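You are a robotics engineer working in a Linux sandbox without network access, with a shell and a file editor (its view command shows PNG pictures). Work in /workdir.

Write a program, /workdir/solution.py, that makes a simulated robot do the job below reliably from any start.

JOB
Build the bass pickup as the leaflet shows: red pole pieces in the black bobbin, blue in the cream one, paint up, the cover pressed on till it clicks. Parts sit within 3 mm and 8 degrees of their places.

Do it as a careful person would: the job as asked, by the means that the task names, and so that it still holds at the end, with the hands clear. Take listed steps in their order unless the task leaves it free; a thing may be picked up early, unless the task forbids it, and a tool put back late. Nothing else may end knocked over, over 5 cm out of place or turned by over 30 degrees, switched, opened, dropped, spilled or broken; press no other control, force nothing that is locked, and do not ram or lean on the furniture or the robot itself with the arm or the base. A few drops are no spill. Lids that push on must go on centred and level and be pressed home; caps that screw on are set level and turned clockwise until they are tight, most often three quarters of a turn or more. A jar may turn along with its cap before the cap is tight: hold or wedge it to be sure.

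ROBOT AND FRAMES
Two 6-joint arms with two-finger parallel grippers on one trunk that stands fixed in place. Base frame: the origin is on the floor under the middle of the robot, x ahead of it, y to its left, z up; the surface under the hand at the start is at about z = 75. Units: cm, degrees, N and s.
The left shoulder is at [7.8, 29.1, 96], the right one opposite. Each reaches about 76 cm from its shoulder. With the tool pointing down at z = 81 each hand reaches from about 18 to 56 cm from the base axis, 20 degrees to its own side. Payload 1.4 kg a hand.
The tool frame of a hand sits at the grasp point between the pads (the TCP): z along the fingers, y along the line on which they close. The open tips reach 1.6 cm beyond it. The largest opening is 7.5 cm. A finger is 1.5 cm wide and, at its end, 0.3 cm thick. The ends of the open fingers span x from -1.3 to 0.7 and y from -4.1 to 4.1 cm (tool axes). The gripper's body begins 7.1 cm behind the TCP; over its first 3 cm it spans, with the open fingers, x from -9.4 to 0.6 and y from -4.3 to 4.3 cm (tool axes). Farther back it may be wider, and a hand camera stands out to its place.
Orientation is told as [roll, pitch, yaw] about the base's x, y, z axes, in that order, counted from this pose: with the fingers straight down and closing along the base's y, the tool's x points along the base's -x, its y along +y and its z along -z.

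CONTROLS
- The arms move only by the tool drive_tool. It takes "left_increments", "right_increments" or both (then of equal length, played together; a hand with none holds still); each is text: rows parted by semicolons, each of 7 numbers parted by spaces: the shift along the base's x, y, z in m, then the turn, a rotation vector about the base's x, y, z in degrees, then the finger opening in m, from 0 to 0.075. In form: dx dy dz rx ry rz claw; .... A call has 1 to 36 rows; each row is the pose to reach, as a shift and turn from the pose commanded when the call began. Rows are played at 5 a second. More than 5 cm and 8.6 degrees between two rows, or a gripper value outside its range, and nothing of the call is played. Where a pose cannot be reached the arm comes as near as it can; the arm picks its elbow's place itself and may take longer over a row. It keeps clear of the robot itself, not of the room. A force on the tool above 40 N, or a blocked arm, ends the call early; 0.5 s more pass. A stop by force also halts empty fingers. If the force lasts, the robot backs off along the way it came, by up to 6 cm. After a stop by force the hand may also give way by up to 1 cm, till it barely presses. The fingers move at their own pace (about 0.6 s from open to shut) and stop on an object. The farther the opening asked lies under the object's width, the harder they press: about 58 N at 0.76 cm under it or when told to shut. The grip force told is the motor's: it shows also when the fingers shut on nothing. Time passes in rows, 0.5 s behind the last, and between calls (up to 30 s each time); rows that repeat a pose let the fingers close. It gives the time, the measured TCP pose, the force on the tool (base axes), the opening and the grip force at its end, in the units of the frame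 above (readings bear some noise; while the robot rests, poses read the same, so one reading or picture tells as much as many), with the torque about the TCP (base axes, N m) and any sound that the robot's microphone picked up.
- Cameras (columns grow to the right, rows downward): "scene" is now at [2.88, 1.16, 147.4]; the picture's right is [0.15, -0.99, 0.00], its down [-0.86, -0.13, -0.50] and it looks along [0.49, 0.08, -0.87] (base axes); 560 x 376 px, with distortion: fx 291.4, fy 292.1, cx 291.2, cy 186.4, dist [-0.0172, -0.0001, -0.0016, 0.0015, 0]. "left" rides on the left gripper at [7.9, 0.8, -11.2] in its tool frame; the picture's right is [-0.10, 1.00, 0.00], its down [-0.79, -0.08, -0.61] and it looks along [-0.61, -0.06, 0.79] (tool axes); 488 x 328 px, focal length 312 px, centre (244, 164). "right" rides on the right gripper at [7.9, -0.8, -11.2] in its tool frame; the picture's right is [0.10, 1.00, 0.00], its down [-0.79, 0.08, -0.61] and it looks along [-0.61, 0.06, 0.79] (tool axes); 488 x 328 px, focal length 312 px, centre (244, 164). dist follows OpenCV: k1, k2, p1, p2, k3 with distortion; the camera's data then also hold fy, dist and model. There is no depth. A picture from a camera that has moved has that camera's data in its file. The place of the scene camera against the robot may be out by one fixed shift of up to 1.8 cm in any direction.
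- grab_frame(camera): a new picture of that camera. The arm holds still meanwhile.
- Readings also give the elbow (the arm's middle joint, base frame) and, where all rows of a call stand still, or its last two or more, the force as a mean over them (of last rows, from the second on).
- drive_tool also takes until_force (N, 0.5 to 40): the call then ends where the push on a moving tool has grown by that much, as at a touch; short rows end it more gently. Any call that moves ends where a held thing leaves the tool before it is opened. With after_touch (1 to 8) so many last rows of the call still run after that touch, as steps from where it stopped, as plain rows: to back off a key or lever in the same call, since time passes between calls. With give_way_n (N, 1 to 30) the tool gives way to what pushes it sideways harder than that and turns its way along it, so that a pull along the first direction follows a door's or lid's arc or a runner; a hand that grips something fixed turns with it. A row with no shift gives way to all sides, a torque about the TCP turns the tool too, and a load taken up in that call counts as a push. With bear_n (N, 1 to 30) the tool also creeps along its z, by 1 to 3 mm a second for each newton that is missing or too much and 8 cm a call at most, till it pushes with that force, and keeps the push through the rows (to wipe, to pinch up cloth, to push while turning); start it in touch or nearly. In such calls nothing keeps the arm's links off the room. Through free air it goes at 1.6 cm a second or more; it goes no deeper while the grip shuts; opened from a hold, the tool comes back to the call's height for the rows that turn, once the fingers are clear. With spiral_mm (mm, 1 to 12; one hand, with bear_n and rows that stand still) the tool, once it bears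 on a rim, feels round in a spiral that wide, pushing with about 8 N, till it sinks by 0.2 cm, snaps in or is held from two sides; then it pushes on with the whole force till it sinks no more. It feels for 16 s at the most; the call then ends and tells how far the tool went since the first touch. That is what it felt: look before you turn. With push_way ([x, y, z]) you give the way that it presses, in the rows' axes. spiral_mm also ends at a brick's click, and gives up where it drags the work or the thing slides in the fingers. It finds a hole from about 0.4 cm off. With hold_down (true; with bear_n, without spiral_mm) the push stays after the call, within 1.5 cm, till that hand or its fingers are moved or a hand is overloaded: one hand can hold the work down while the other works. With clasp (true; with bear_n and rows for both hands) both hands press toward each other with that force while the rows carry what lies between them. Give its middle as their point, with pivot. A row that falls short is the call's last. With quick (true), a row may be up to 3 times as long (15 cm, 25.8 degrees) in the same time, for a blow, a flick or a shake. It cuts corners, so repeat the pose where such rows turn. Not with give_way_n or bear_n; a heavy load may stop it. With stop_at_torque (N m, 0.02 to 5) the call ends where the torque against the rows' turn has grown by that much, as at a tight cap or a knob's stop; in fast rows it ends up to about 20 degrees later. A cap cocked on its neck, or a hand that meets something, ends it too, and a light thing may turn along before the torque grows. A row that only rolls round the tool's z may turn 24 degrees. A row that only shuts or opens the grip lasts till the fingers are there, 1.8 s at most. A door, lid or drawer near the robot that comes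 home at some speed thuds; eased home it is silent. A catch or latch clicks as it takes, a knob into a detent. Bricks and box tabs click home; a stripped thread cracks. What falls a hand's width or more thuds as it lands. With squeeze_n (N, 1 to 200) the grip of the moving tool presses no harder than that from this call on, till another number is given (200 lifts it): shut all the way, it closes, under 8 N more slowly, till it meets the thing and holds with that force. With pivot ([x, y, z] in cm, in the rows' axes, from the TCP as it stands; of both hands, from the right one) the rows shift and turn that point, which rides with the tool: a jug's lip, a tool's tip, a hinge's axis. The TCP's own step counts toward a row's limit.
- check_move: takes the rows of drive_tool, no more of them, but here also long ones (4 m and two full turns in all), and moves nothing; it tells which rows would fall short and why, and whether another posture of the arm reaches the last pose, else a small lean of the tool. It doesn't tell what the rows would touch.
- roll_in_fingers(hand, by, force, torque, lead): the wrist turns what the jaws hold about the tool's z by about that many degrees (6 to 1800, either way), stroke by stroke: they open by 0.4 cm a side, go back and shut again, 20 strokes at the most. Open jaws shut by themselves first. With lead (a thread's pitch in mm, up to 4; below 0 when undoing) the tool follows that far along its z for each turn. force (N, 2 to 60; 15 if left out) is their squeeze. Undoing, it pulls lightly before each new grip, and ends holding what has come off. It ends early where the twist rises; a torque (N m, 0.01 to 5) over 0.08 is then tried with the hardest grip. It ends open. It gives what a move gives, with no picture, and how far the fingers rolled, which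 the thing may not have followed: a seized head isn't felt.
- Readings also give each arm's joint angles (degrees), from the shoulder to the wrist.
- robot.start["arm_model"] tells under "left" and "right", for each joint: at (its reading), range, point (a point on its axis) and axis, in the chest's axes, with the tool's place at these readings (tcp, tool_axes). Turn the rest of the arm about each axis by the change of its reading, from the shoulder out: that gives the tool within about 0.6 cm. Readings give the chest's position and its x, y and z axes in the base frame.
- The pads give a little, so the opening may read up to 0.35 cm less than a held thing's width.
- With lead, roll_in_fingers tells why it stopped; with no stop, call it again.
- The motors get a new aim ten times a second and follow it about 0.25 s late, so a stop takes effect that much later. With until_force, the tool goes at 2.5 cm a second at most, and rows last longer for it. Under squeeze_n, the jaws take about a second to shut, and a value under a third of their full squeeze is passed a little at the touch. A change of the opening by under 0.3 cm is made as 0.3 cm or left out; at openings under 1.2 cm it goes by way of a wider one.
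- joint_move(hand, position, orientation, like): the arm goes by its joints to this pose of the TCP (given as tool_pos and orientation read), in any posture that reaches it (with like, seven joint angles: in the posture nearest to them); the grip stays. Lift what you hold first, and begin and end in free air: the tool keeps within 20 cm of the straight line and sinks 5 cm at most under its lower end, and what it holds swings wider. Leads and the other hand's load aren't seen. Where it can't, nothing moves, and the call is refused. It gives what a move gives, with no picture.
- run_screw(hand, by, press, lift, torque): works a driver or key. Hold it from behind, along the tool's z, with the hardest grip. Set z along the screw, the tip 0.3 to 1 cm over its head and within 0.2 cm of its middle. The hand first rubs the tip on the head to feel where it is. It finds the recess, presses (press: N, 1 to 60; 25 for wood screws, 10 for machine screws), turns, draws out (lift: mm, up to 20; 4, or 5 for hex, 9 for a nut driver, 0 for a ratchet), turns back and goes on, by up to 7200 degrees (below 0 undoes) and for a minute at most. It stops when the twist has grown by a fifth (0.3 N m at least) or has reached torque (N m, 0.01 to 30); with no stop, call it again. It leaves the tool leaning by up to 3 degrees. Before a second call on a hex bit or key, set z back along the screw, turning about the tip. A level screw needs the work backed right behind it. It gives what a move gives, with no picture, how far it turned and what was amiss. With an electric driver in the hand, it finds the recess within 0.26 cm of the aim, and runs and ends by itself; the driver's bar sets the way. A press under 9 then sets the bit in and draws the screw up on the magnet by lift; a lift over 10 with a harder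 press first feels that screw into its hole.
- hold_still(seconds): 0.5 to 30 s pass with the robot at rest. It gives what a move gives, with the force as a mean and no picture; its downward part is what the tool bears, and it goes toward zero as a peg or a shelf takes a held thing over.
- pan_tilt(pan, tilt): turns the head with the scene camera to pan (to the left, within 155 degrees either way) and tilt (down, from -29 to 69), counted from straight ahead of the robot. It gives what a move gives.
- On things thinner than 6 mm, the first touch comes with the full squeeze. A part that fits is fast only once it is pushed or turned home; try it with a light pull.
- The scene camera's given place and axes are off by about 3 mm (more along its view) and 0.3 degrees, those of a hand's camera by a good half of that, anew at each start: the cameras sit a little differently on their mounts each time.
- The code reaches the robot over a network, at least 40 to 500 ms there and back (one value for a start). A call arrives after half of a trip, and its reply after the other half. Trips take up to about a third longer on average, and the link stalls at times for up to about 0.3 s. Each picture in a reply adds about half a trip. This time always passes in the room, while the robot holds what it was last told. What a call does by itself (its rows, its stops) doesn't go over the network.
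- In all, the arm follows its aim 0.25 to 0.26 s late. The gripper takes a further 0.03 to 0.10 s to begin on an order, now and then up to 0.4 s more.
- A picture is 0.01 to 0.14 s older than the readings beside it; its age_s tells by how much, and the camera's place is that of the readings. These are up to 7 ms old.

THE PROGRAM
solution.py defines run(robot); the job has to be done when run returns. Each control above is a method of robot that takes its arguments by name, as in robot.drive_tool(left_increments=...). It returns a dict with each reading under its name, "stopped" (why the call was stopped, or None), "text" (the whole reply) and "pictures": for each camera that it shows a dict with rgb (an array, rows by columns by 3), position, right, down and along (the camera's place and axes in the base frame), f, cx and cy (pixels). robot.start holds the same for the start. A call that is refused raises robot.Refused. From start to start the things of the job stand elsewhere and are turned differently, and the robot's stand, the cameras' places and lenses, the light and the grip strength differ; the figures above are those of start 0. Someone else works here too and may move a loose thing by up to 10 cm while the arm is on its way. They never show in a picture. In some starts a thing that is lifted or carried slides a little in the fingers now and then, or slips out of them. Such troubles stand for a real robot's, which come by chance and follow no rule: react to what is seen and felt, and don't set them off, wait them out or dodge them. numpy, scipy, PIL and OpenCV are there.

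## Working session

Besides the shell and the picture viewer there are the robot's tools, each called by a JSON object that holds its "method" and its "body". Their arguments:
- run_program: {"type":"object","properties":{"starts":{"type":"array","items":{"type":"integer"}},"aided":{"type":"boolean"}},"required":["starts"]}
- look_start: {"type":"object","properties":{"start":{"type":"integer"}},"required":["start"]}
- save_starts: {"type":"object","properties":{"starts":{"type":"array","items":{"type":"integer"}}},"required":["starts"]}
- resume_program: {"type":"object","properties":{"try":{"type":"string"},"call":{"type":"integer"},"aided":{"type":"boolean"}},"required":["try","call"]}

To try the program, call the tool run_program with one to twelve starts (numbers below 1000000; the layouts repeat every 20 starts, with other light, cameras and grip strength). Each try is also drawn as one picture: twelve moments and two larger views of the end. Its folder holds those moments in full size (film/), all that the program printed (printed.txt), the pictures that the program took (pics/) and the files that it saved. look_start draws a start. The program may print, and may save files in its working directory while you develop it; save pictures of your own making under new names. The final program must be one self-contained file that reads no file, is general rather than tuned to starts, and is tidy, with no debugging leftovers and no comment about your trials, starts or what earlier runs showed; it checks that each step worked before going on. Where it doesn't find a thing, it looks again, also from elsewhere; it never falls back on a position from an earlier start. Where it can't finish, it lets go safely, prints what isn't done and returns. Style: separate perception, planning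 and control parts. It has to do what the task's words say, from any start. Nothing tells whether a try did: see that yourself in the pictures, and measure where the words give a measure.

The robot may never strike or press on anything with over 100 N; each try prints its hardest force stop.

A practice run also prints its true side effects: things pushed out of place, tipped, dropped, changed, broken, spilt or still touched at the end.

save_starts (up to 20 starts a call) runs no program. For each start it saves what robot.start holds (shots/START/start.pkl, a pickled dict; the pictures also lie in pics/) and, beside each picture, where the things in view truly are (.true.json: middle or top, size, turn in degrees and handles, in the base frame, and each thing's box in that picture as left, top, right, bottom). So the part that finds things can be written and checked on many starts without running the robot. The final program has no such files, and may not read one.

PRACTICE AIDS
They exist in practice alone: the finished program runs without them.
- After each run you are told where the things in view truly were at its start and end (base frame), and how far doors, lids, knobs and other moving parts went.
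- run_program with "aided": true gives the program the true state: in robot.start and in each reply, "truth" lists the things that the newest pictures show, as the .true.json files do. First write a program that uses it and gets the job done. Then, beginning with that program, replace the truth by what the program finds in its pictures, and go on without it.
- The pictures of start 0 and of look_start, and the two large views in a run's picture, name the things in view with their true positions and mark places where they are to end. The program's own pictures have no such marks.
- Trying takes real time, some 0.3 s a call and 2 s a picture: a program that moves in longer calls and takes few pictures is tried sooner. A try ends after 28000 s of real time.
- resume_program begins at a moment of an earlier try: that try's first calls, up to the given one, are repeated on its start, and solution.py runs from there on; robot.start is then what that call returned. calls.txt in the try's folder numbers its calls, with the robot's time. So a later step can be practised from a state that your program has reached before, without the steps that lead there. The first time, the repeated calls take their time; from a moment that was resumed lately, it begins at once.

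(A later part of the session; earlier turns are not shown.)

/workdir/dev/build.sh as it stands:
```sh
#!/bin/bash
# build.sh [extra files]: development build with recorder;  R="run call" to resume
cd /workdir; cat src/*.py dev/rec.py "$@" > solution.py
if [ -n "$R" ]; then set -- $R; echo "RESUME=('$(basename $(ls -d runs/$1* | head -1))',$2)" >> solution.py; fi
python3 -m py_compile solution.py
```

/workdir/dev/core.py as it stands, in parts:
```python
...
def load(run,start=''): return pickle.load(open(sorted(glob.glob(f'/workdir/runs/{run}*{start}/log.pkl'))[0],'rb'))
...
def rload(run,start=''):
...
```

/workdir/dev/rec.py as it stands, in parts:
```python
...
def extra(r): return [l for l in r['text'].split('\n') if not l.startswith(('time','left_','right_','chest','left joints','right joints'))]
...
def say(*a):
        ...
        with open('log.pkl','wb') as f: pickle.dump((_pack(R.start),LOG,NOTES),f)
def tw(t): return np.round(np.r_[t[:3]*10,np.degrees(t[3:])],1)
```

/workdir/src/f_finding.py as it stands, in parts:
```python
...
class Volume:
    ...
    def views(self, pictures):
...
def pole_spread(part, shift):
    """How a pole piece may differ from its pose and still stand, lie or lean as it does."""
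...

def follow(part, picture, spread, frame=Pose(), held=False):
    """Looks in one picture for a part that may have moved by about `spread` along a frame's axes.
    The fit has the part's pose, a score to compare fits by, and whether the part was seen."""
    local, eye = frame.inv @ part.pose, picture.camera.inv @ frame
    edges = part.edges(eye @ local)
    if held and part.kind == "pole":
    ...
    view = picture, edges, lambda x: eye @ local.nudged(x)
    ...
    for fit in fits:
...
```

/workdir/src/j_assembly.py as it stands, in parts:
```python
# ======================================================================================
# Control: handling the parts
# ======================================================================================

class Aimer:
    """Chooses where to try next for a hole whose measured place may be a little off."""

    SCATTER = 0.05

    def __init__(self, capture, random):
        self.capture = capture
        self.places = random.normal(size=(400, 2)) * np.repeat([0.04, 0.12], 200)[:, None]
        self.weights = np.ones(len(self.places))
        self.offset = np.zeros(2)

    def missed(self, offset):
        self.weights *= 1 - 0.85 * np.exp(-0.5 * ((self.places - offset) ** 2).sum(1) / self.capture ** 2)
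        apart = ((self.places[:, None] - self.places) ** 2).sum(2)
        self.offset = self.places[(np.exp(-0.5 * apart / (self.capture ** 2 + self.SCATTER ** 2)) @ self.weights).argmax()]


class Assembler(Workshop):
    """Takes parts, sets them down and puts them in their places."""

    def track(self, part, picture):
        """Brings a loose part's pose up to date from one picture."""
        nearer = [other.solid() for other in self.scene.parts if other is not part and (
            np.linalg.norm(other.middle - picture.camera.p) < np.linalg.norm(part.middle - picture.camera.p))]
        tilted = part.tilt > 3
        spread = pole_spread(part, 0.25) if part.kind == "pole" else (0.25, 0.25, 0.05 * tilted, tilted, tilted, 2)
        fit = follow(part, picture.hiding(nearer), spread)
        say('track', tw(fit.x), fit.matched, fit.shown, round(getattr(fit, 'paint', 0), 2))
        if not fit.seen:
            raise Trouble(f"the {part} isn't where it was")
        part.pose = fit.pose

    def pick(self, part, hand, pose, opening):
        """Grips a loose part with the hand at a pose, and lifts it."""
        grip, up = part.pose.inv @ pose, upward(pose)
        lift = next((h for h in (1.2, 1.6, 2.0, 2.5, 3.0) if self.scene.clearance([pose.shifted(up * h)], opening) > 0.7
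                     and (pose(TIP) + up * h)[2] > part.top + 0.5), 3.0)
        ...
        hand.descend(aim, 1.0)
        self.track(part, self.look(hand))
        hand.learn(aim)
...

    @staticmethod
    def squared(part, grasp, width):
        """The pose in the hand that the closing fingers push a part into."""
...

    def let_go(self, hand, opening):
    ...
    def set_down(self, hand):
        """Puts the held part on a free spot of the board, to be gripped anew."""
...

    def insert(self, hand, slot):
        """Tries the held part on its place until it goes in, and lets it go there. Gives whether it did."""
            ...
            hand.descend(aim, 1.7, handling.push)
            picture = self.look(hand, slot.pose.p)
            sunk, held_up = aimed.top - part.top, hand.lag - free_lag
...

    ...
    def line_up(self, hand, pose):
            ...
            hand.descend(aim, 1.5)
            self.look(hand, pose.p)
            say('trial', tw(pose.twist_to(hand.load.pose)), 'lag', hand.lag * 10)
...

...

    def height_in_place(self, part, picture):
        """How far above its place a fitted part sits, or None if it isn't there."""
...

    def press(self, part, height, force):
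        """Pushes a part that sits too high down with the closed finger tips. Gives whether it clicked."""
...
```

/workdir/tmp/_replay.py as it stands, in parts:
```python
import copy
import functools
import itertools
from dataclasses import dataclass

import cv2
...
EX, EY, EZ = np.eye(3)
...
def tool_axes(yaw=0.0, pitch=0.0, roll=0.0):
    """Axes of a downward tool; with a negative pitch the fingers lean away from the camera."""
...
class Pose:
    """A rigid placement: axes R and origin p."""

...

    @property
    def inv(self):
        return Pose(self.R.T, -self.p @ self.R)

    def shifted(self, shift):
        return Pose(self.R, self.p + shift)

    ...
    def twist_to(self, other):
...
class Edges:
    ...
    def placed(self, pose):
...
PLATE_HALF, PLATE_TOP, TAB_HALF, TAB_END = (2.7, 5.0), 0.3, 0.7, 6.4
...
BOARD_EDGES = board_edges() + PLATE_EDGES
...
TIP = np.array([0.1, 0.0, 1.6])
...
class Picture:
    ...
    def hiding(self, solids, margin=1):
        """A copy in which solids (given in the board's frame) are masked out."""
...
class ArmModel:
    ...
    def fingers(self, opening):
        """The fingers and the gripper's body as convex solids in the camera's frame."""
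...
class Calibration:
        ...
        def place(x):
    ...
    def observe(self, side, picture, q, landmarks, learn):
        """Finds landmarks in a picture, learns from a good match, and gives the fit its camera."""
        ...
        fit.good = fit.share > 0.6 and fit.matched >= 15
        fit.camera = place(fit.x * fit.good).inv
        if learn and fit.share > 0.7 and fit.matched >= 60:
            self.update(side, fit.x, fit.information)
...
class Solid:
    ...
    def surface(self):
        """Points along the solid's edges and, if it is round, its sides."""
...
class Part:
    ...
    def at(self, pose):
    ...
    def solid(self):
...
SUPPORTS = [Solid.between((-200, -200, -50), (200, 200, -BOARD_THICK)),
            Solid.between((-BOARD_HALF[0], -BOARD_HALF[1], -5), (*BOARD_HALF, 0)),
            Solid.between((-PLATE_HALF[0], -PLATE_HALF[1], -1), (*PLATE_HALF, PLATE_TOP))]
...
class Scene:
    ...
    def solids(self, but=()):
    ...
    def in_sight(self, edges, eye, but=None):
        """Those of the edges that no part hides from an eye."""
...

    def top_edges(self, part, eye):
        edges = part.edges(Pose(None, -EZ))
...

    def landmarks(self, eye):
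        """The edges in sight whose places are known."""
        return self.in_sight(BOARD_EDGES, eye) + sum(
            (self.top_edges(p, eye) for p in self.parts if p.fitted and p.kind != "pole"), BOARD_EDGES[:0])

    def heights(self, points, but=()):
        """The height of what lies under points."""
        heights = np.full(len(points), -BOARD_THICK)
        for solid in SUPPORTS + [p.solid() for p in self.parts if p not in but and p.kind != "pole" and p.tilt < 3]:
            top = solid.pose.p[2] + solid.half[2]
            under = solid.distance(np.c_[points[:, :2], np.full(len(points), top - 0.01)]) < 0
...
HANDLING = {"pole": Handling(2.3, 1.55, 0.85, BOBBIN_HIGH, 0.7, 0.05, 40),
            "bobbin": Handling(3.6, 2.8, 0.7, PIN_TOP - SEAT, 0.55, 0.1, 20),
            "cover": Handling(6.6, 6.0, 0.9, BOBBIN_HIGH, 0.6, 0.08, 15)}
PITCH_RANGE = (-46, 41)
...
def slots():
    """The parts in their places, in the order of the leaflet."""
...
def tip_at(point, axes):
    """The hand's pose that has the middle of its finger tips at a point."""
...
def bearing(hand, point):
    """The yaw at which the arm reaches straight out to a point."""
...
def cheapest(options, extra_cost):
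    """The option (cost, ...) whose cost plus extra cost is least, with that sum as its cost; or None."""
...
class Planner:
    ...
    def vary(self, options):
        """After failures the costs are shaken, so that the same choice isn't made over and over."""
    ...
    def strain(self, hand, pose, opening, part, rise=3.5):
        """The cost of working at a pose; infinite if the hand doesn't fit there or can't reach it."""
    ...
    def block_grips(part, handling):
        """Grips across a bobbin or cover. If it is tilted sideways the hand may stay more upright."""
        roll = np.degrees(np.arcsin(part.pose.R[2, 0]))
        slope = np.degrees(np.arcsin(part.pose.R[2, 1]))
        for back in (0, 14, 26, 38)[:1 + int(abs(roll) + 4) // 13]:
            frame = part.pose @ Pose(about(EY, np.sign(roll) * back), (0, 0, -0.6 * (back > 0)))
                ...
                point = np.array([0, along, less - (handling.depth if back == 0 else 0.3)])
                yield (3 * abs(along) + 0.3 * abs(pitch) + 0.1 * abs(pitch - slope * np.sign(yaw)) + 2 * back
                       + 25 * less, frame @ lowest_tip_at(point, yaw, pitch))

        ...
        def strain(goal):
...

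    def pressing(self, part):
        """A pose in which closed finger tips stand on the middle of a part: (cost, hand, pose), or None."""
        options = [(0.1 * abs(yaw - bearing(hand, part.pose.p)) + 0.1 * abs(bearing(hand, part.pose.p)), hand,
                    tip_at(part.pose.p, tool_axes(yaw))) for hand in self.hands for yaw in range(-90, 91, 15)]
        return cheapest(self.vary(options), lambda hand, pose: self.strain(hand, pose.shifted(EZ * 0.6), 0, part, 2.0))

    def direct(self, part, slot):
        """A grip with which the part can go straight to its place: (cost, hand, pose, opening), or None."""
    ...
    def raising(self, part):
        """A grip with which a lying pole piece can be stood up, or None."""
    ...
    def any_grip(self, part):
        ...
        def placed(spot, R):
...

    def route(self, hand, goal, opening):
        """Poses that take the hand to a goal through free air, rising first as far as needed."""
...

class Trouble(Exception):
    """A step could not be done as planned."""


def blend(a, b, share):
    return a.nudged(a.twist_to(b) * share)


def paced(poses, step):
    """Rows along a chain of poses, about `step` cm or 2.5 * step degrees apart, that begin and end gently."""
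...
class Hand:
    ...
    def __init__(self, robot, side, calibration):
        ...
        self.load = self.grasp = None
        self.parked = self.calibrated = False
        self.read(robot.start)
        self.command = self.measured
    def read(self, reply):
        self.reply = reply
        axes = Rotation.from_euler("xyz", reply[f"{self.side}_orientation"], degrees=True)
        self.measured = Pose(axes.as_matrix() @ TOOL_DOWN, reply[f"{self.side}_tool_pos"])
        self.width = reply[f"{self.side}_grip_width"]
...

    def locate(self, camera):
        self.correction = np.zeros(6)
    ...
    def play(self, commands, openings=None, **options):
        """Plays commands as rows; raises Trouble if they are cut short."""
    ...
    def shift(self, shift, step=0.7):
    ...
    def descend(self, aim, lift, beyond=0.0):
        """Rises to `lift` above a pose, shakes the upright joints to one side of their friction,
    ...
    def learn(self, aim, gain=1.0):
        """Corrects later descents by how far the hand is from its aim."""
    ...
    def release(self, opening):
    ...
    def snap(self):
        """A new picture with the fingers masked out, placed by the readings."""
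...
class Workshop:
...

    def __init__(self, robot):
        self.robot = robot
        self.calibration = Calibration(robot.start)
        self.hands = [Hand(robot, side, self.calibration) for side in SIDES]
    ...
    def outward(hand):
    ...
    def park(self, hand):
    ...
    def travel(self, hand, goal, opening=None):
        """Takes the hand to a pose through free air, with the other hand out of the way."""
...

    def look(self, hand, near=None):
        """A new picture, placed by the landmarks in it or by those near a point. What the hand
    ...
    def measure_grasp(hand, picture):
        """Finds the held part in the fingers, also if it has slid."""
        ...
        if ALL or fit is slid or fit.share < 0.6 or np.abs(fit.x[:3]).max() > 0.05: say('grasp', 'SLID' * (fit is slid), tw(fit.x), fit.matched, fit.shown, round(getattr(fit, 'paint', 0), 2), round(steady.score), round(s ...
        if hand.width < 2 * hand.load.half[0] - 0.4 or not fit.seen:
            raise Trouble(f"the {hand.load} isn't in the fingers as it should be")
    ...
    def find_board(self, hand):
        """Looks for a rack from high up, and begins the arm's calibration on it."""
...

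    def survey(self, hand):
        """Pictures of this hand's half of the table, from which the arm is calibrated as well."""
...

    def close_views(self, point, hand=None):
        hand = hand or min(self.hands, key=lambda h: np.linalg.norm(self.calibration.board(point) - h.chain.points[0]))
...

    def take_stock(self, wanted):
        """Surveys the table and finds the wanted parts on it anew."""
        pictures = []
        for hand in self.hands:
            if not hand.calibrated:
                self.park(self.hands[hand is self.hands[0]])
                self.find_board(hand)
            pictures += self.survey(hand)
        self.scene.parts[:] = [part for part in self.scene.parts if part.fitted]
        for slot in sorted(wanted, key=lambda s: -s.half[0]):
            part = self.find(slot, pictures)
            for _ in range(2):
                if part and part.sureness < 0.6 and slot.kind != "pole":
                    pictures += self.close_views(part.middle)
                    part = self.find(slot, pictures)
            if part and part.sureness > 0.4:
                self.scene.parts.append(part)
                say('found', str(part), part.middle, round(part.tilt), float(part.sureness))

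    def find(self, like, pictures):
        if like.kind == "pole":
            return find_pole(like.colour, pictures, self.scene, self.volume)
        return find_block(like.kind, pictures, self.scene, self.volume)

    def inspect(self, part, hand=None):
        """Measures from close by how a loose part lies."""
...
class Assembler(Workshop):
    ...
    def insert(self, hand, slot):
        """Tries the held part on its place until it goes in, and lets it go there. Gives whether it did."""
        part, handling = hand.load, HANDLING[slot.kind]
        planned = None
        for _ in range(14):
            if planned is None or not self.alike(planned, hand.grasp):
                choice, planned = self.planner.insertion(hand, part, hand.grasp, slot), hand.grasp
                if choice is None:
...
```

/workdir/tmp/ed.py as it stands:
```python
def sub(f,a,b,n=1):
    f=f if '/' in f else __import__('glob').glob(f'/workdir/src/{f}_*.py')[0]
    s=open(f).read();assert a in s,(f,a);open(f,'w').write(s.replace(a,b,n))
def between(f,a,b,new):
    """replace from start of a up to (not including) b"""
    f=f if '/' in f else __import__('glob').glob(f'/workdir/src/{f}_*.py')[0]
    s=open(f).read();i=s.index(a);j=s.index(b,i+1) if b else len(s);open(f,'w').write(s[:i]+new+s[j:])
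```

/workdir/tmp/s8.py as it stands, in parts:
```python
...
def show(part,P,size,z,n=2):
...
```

View /workdir/tmp/a.png

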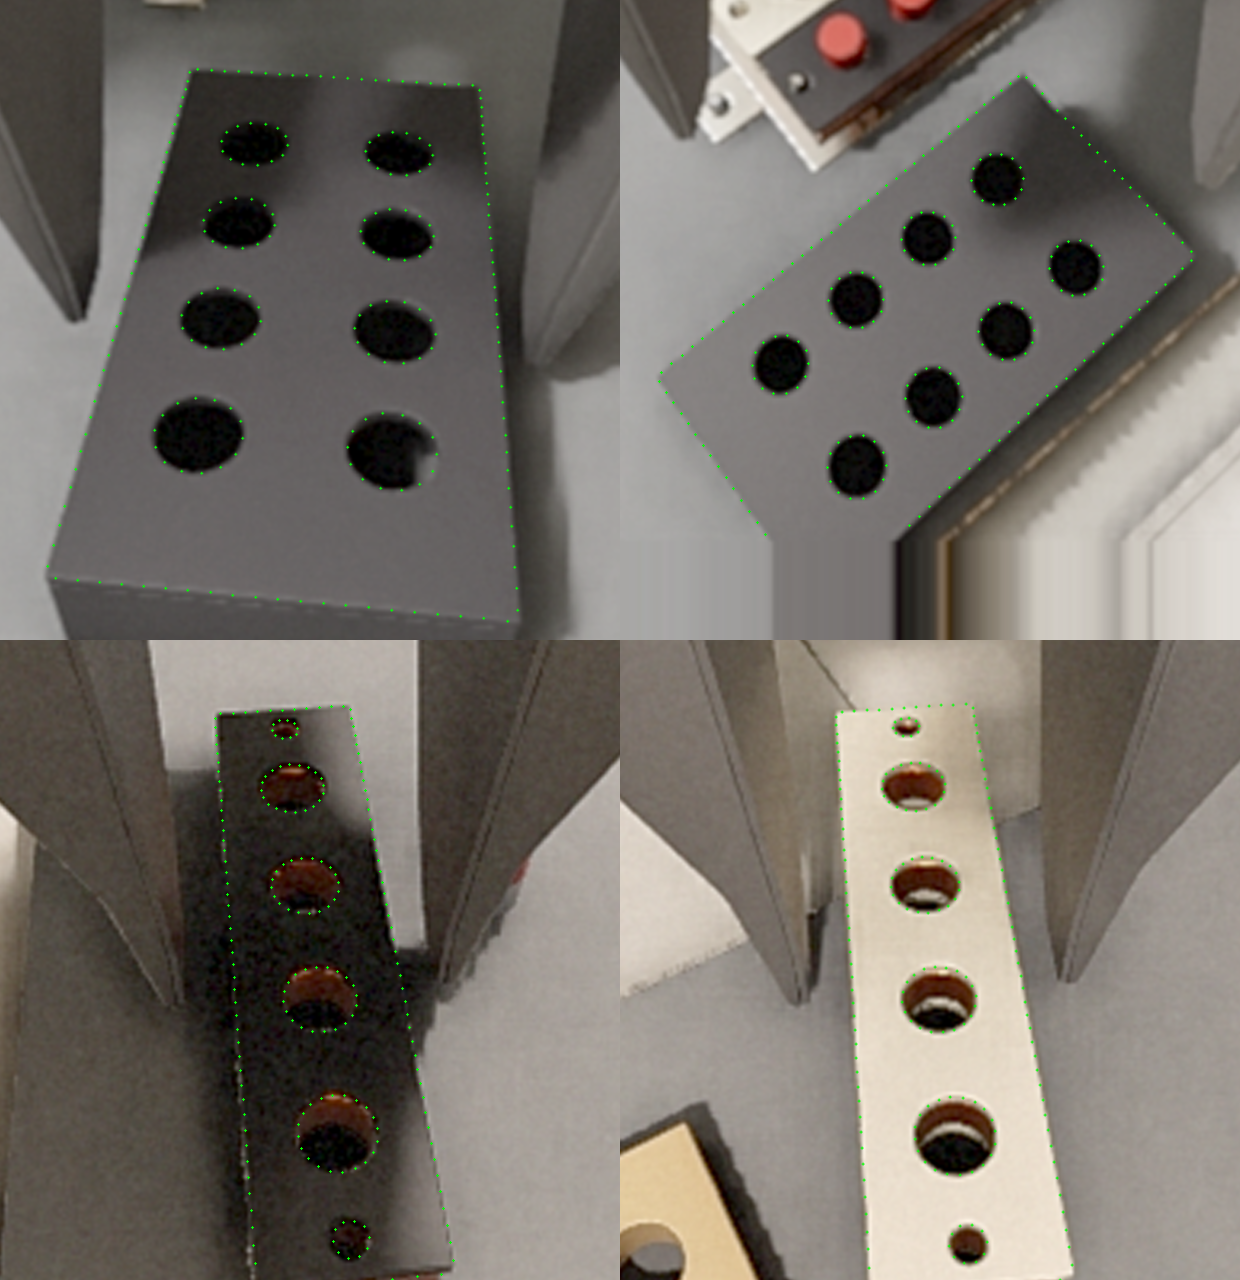

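```bash
cd /workdir && python3 - <<'E'
import sys;sys.path.insert(0,'/workdir/dev')
from core import *
st,LOG,N=rload('020');r=LOG[405][2];print([k for k in r]);print(r['text'][-200:])
E
python3 - <<'E'
import sys;sys.path.insert(0,'/workdir/tmp')
from ed import *
between('e','    def top_edges','    def heights','''    def landmarks(self, eye):
        """The edges in sight whose places are known."""
        edges = self.in_sight(BOARD_EDGES, eye)
        for part in self.parts:
            if part.fitted and part.kind == "bobbin":
                own = part.edges(Pose(None, -eye) @ part.pose).placed(part.pose)
                edges += self.in_sight(own, eye, part)
        return edges

''')
sub('d','''        fit.camera = place(fit.x * fit.good).inv
''','''        fit.camera = place(fit.x).inv
''')
between('i','    def look(self','    @staticmethod\n    def measure_grasp','''    def look(self, hand):
        """A new picture, placed by the landmarks in it. What the hand holds is measured anew;
        an empty hand's calibration is improved."""
        picture = hand.snap()
        if hand.load:
            self.measure_grasp(hand, picture)
        loose = [part.solid() for part in self.scene.parts if not part.fitted]
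        fit = self.calibration.observe(hand.side, picture.hiding(loose, 3), hand.q,
                                       self.scene.landmarks(picture.camera.p), learn=not hand.load)
        if np.linalg.norm(picture.camera.p - fit.camera.p) > 0.4 or not fit.good: say('LOOK', fit.matched, fit.shown, tw(picture.camera.twist_to(fit.camera)))
        if fit.good:
            picture.camera = fit.camera
        hand.locate(picture.camera)
        if hand.load:
            hand.load.pose = hand.pose @ hand.grasp
        return picture

''')
s=open('src/j_assembly.py').read().replace('self.look(hand, slot.pose.p)','self.look(hand)').replace('self.look(hand, pose.p)','self.look(hand)');open('src/j_assembly.py','w').write(s)
sub('j','''        tilted = part.tilt > 3
        spread = pole_spread(part, 0.25) if part.kind == "pole" else (0.25, 0.25, 0.05 * tilted, tilted, tilted, 2)''','''        lean = 1.0 if part.tilt > 3 else 0.2
        spread = pole_spread(part, 0.25) if part.kind == "pole" else (0.25, 0.25, 0.08, lean, lean, 2)''')
sub('g','0.6, 0.08, 15)','0.6, 0.08, 20)')
sub('g','''        """Grips across a bobbin or cover. If it is tilted sideways the hand may stay more upright."""
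''','''        """Grips across a bobbin or cover. If it is tilted sideways the hand may stay more upright.
        The cover is best taken nearer to the camera's end, so that the baseplate shows beyond it."""
        nearer = 1.5 * (part.kind == "cover")
''')
sub('g','yield (3 * abs(along) + 0.3 * abs(pitch) + 0.1 * abs(pitch - slope * np.sign(yaw)) + 2 * back\n                       + 25 * less,','yield ((3 + 2 * nearer) * abs(along + nearer * np.sign(yaw)) + 0.3 * abs(pitch) + 2 * back + 25 * less\n                       + 0.1 * abs(pitch - slope * np.sign(yaw)),')
sub('h','''        self.parked = self.calibrated = False
''','''        self.parked = self.calibrated = self.clicked = False
''')
sub('h','''        self.reply = reply
''','''        self.reply = reply
        self.clicked |= bool(re.search(r"heard:.*(snap|click)", reply["text"]))
''')
sub('a','import itertools\n','import itertools\nimport re\n')
between('j','    def height_in_place','','''    def press(self, part, height, force, along=0.0):
        """Pushes a part that sits too high down with the closed finger tips, until it clicks or
        the force is reached. Gives the hand that did it."""
        plan = self.planner.pressing(part, part.pose.p + [0, along, height])
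        if plan is None:
            raise Trouble(f"the {part} can't be pressed")
        _, hand, pose = plan
        aim = pose.shifted(EZ * 0.5)
        self.travel(hand, aim.shifted(EZ * 2), 0)
        for _ in range(2):
            hand.descend(aim, 1.5)
            self.look(hand)
            hand.learn(aim)
        above, hand.clicked = hand.command, False
        try:
            while not hand.clicked and hand.push < force and above.p[2] - hand.command.p[2] < 6:
                hand.shift(-EZ * 0.4, 0.2)
                say('press', hand.lag * 10, hand.pose(TIP), hand.reply[hand.side + '_wrist_force'], extra(hand.reply))
        finally:
            hand.play(paced([hand.command, above.shifted(EZ * 2.5)], 0.8))
        return hand
''')
sub('g','def pressing(self, part):','def pressing(self, part, point):')
between('g','        """A pose in which closed finger tips','        return cheapest(self.vary(options), lambda hand, pose: self.strain(hand, pose.shifted(EZ * 0.6)','''        """A pose in which closed finger tips stand on a point of a part: (cost, hand, pose), or None."""
        options = [(0.1 * abs(yaw - bearing(hand, point)) + 0.1 * abs(bearing(hand, point)), hand,
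                    tip_at(point, tool_axes(yaw))) for hand in self.hands for yaw in range(-90, 91, 15)]
''')
sub('h','''    def locate(self''','''    @property
    def push(self):
        """About how hard the hand presses down."""
        return self.lag * self.STIFFNESS

    def locate(self''')
sub('f','''def follow(''','''def height_in_place(part, pictures, scene):
    """How far above its place a part sits that should be there; None if the pictures don't show it there."""
    fits = []
    for picture in pictures:
        nearer = [p.solid() for p in scene.parts if p is not part and p.kind == "pole" and part.kind != "cover"
                  and np.linalg.norm(p.pose.p - picture.camera.p) < np.linalg.norm(part.pose.p - picture.camera.p)]
        fits.append(follow(part, picture.hiding(nearer), (0.05, 0.05, 0.4, 1.5, 1, 0.5)))
        say('in place', str(part), tw(fits[-1].x), fits[-1].matched, fits[-1].shown, round(getattr(fits[-1], 'paint', 0), 2))
    heights = [part.at(fit.pose).top - part.top for fit in fits if fit.seen]
    return np.median(heights) if 2 * len(heights) > len(pictures) else None


def follow(''')
between('i','    def survey(self','    def close_views','''    def survey(self, hand, shots):
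        """Pictures of this hand's half of the table, from which the arm is calibrated as well."""
        if not hand.calibrated:
            self.park(self.hands[hand is self.hands[0]])
            self.find_board(hand)
        side = self.outward(hand)
        return self.views(hand, [(np.array([x, y * side, 0]), distance, yaw * side, pitch)
                                 for x, y, distance, yaw, pitch in shots])

''')
between('i','    def take_stock','    def find(self','''    def take_stock(self, wanted):
        """Finds the wanted parts on the table anew, and looks from elsewhere for those that don't show."""
        pictures = []
        for shots in (self.SURVEY, self.SEARCH):
            for hand in self.hands:
                pictures += self.survey(hand, shots)
            self.scene.parts[:] = [part for part in self.scene.parts if part.fitted]
            if all([self.identify(slot, pictures) for slot in sorted(wanted, key=lambda s: -s.half[0])]):
                break

    def identify(self, like, pictures):
        """Adds one more part of a kind to the scene, with closer looks where it is doubtful."""
        part = self.find(like, pictures)
        for _ in range(2):
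            if part and part.sureness < 0.6 and like.kind != "pole":
                pictures += self.close_views(part.middle)
                part = self.find(like, pictures)
        if part and part.sureness > 0.4:
            self.scene.parts.append(part)
            say('found', str(part), part.middle, round(part.tilt), float(part.sureness))
        return part in self.scene.parts

''')
sub('i','''    def __init__(self, robot):
        self.robot = robot
''','''    # Views of the left half, as x and y of the point in view, distance, yaw and pitch.
    SURVEY = [(-9, 12, 31, 0, 8), (-9, 27, 31, 0, 8), (0, 27, 31, 0, 2), (9, 25, 31, 0, -4), (9, 9, 31, -15, -4),
              (0, 9, 31, -15, 2), (0, 2, 26, -85, 0), (-2, 17, 27, -60, -12), (-1, 20, 28, 65, 0)]
    SEARCH = [(-6, 36, 28, 20, 12), (4, 36, 28, 20, 8), (12, 32, 26, 60, 0), (12, 18, 24, 75, 0), (11, 20, 24, -75, 0),
              (11, 6, 24, -80, 0), (-9, 20, 24, -75, 10), (-9, 3, 24, -80, 10), (0, 0, 22, -20, 20)]

    def __init__(self, robot):
        self.robot = robot
''')
open('src/k_job.py','w').write('''

# ======================================================================================
# The job
# ======================================================================================

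class Job(Assembler):
    """Works through the leaflet, checks each step, and begins afresh where one goes wrong."""

    ROUNDS = 12

    def __init__(self, robot):
        super().__init__(robot)
        self.slots = slots()
        self.latched = False

    def loose(self):
        return [part for part in self.scene.parts if not part.fitted]

    def empty_slots(self):
        fitted = [part for part in self.scene.parts if part.fitted]
        return [slot for slot in self.slots if not any(slot.matches(part, 0.1) for part in fitted)]

    def choose(self, slot):
        """The loose part for a slot: one that was just set down, else the handiest."""
        parts = [part for part in self.loose() if str(part) == str(slot)]
        if not parts:
            raise Trouble(f"no {slot} is to be seen")
        return min(parts, key=lambda part: (part.sureness > 0, part.tilt > 3, np.linalg.norm(part.middle)))

    def take(self, part, slot=None):
        """Picks a part up, if possible so that it can go straight to a slot. Gives the hand."""
        if part.sureness < 0.5 or (part.tilt > 3 and part.sureness < 1):
            self.inspect(part)
        plan = direct = slot and self.planner.direct(part, slot)
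        if plan is None and part.kind == "pole":
            plan = self.planner.raising(part)
        plan = plan or self.planner.any_grip(part)
        if plan is None:
            raise Trouble(f"the {part} can't be gripped")
        _, hand, pose, opening = plan
        say('PLAN', str(part), part.middle, bool(direct), hand.side, plan[0], 'yaw', round(np.degrees(np.arctan2(-pose.R[1, 0], -pose.R[0, 0]))), 'pitch', round(np.degrees(np.arcsin(pose.R[2, 0]))), 'roll', round(np.degrees(np.arcsin(pose.R[2, 1]))), opening)
        self.pick(part, hand, pose, opening)
        return hand

    def fill(self, slot):
        """Brings a part into a slot, by way of new grips where one isn't enough."""
        for _ in range(6):
            part = self.choose(slot)
            hand = self.take(part, slot)
            if self.insert(hand, slot):
                if not self.seat(part, [self.look(hand)], 0.35):
                    raise Trouble(f"the {part} isn't in its place")
                return
            self.set_down(hand)
        raise Trouble(f"the {slot} doesn't go in")

    def seat(self, part, pictures, allowed):
        """Checks that a part is in its place, and presses it down if it sits too high."""
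        height = height_in_place(part, pictures, self.scene)
        if height is not None and height > allowed and part.kind != "cover":
            hand = self.press(part, height, 8)
            height = height_in_place(part, [self.look(hand)], self.scene)
        part.fitted = height is not None and height < (1.0 if part.kind == "cover" else 0.35)
        return part.fitted

    def audit(self):
        """Checks all that has been fitted from several sides. Gives whether all of it is in place."""
        fitted = [part for part in self.scene.parts if part.fitted]
        covers = [part for part in fitted if part.kind == "cover"]
        pictures = self.close_views(EZ) if fitted else []
        return all([self.seat(part, pictures, 0.25) for part in covers or fitted])

    def clear_baseplate(self):
        """Counts loose parts that sit in their places as fitted, and takes others off the baseplate."""
        for slot in self.empty_slots():
            for part in self.loose():
                if slot.matches(part, 0.2):
                    part.pose, part.fitted = slot.pose, True
        for part in sorted(self.loose(), key=lambda p: -p.top):
            if (np.abs(part.solid().surface()[:, :2]) < np.add(PLATE_HALF, 0.1)).all(1).any():
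                self.set_down(self.take(part))

    def latch(self):
        """Presses the cover until it clicks."""
        cover = next(part for part in self.scene.parts if part.kind == "cover")
        for along in (0, 0, 3.0, -3.0):
            if not self.latched:
                hand = self.press(cover, 0.2, 24 + 6 * self.planner.random.random() * (along != 0), along)
                self.latched = hand.clicked
        if not self.latched:
            raise Trouble("the cover doesn't click")

    def assemble(self):
        self.audit()
        if self.empty_slots():
            self.take_stock(self.empty_slots())
            self.clear_baseplate()
        for slot in self.empty_slots():
            if slot.kind == "cover" and not self.audit():
                raise Trouble("a fitted part has left its place")
            self.fill(slot)
        self.latch()

    def make_safe(self):
        """Lets go of whatever is held and takes both hands out of the way."""
        for hand in sorted(self.hands, key=lambda h: h.pose.p[2]):
            try:
                if hand.load and hand.holds:
                    self.put_aside(hand)
                hand.load = None
                self.park(hand)
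            except Trouble as trouble:
                say('UNSAFE', trouble)
                self.back_off(hand)

    def work(self):
        for _ in range(self.ROUNDS):
            try:
                self.make_safe()
                self.assemble()
                break
            except Trouble as trouble:
                print(f"Beginning afresh: {trouble}.")
                self.planner.whim += 4
        self.make_safe()
        undone = [f"{slot} not fitted" for slot in self.empty_slots()] + ["cover not latched"] * (not self.latched)
        print("Not done: " + ", ".join(undone) + "." if undone else "The pickup is built.")


def run(robot):
    Job(robot).work()
''')
sub('e','''    @property
    def foot(self):''','''    def matches(self, other, within):
        """Whether another part is like this one and stands upright where this one does."""
        across = abs(other.pose.R[:, 0] @ self.pose.R[:, 1]) * (self.kind != "pole")
        return (str(other) == str(self) and other.tilt < 6 and across < 0.05
                and np.linalg.norm(other.pose.p - self.pose.p) < within)

    @property
    def foot(self):''')
sub('h','''    def locate(self''','''    @property
    def holds(self):
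        """Whether the fingers are kept apart by about as much as their load is wide."""
        return self.opening == 0 and self.width > 2 * self.load.half[0] - 0.4

    def locate(self''')
sub('i','hand.width < 2 * hand.load.half[0] - 0.4 or not fit.seen','not hand.holds or not fit.seen')
sub('j','''    def insert(self''','''    def put_aside(self, hand):
        """Sets the held part down, by feel alone if it can't be made out in the fingers."""
        try:
            self.look(hand)
            self.set_down(hand)
        except Trouble:
            if hand.load and hand.holds:
                self.travel(hand, self.planner.dropping(hand))
                free_lag = hand.lag
                while hand.lag < free_lag + 0.3 and hand.pose(TIP)[2] > 0.5:
                    hand.shift(-EZ * 0.3, 0.15)
                self.let_go(hand, HANDLING[hand.load.kind].opening)

    def back_off(self, hand):
        """Opens the fingers and rises from wherever the hand is."""
        for step in (lambda: hand.release(min(hand.width + 0.8, hand.FULL_OPENING)),
                     lambda: hand.shift(EZ * max(0, 8 - hand.pose.p[2]))):
            with contextlib.suppress(Trouble):
                step()

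    def insert(self''')
sub('a','import copy\n','import contextlib\nimport copy\n')
sub('g','''    def route(self''','''    def dropping(self, hand):
        """A pose of the hand over the clearest spot of the board that it reaches."""
        others = [solid for solid in self.scene.solids([hand.load]) if solid not in SUPPORTS[:2]]
        options = [(-min(solid.distance(spot + 0.3 * EZ) for solid in others), tip_at(spot + 3.5 * EZ, tool_axes(yaw)))
                   for spot in self.SPOTS for yaw in bearing(hand, spot) + np.array([0, 45, -45])]
        best = cheapest(options, lambda pose: self.strain(hand, pose.shifted(-2.5 * EZ), 3.0, hand.load))
        if best is None:
            raise Trouble(f"no room for the {hand.load}")
        return best[1]

    def route(self''')
# Trouble is needed by the planner too
sub('h','''class Trouble(Exception):
    """A step could not be done as planned."""


''','')
sub('a','''# ======================================================================================
# Geometry''','''
class Trouble(Exception):
    """A step could not be done as planned."""


# ======================================================================================
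# Geometry''')
sub('/workdir/dev/rec.py','''def tw(t)''','''_print=print
def print(*a,**k):
    if a and str(a[0]).startswith('Beginning'): _print('[%d]'%len(LOG),*a,[l.name for l in _tb.extract_tb(__import__('sys').exc_info()[2])])
    else: _print(*a,**k)
def tw(t)''')
E
tail -c 300 src/f_finding.py; dev/build.sh
```

```text
['stopped', 'text', 'time', 'left_tool_pos', 'left_orientation', 'left_wrist_force', 'left_torque', 'left_grip_width', 'left_finger_force', 'left_joint angles', 'left_elbow', 'right_tool_pos', 'right_orientation', 'right_wrist_force', 'right_torque', 'right_grip_width', 'right_finger_force', 'right_joint angles', 'right_elbow', "left joints allow a turn about the tool's z of", 'chest position', 'chest axes', 'heard', 'pictures']
, -29.3, 122.21]
left joints allow a turn about the tool's z of: [120.0, -110.0]
chest position: [-0.02, 0.01, 96.01]
chest axes: [[1.0, 0.0, 0.0003], [0.0, 1.0, 0.0], [-0.0003, 0.0, 1.0]]
heard: snap
information @ fit.x
        fit.seen = fit.share > 0.5 and fit.matched > 40
        if part.kind == "pole":
            paint = fit.paint = paint_score(part.at(fit.pose), picture)
            fit.score, fit.seen = fit.score + 40 * paint, paint > 0.2
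    return max(fits, key=lambda fit: fit.score)
```

```bash
cd /workdir && python3 - <<'E'
import sys;sys.path.insert(0,'/workdir/tmp')
from ed import *
sub('h','''re.search(r"heard:.*(snap|click)", reply["text"])''','''re.search("snap|click", str(reply.get("heard")))''')
sub('j','above, hand.clicked = hand.command, False','above = hand.command')
between('k','        for along in (0, 0, 3.0','    def assemble','''        for force, along in ((25, 0), (40, 0), (40, 3.0), (40, -3.0)):
            if not self.latched:
                with contextlib.suppress(Trouble):
                    self.press(cover, 0.2, force, along)
        if not self.latched:
            raise Trouble("the cover doesn't click")

''')
sub('k','''        self.latched = False
''','''
    @property
    def latched(self):
        return any(hand.clicked for hand in self.hands) and not self.empty_slots()
''')
sub('j','''        part, handling = hand.load, HANDLING[slot.kind]
        planned = None
''','''        part, handling = hand.load, HANDLING[slot.kind]
        planned = None
        for each in self.hands:
            each.clicked = False
''')
E
dev/build.sh; cat > tmp/log.sh <<'E'
#!/bin/bash
# log.sh run [extra grep -v pattern]
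grep -v "  ray\|track\|found\|trial\|in place\|press \|pick error\|lowered\|grasp  ${2:+\|$2}" /workdir/runs/$1*/printed.txt -h | cut -c1-150
E
chmod +x tmp/log.sh
```

```text
(no output)
```

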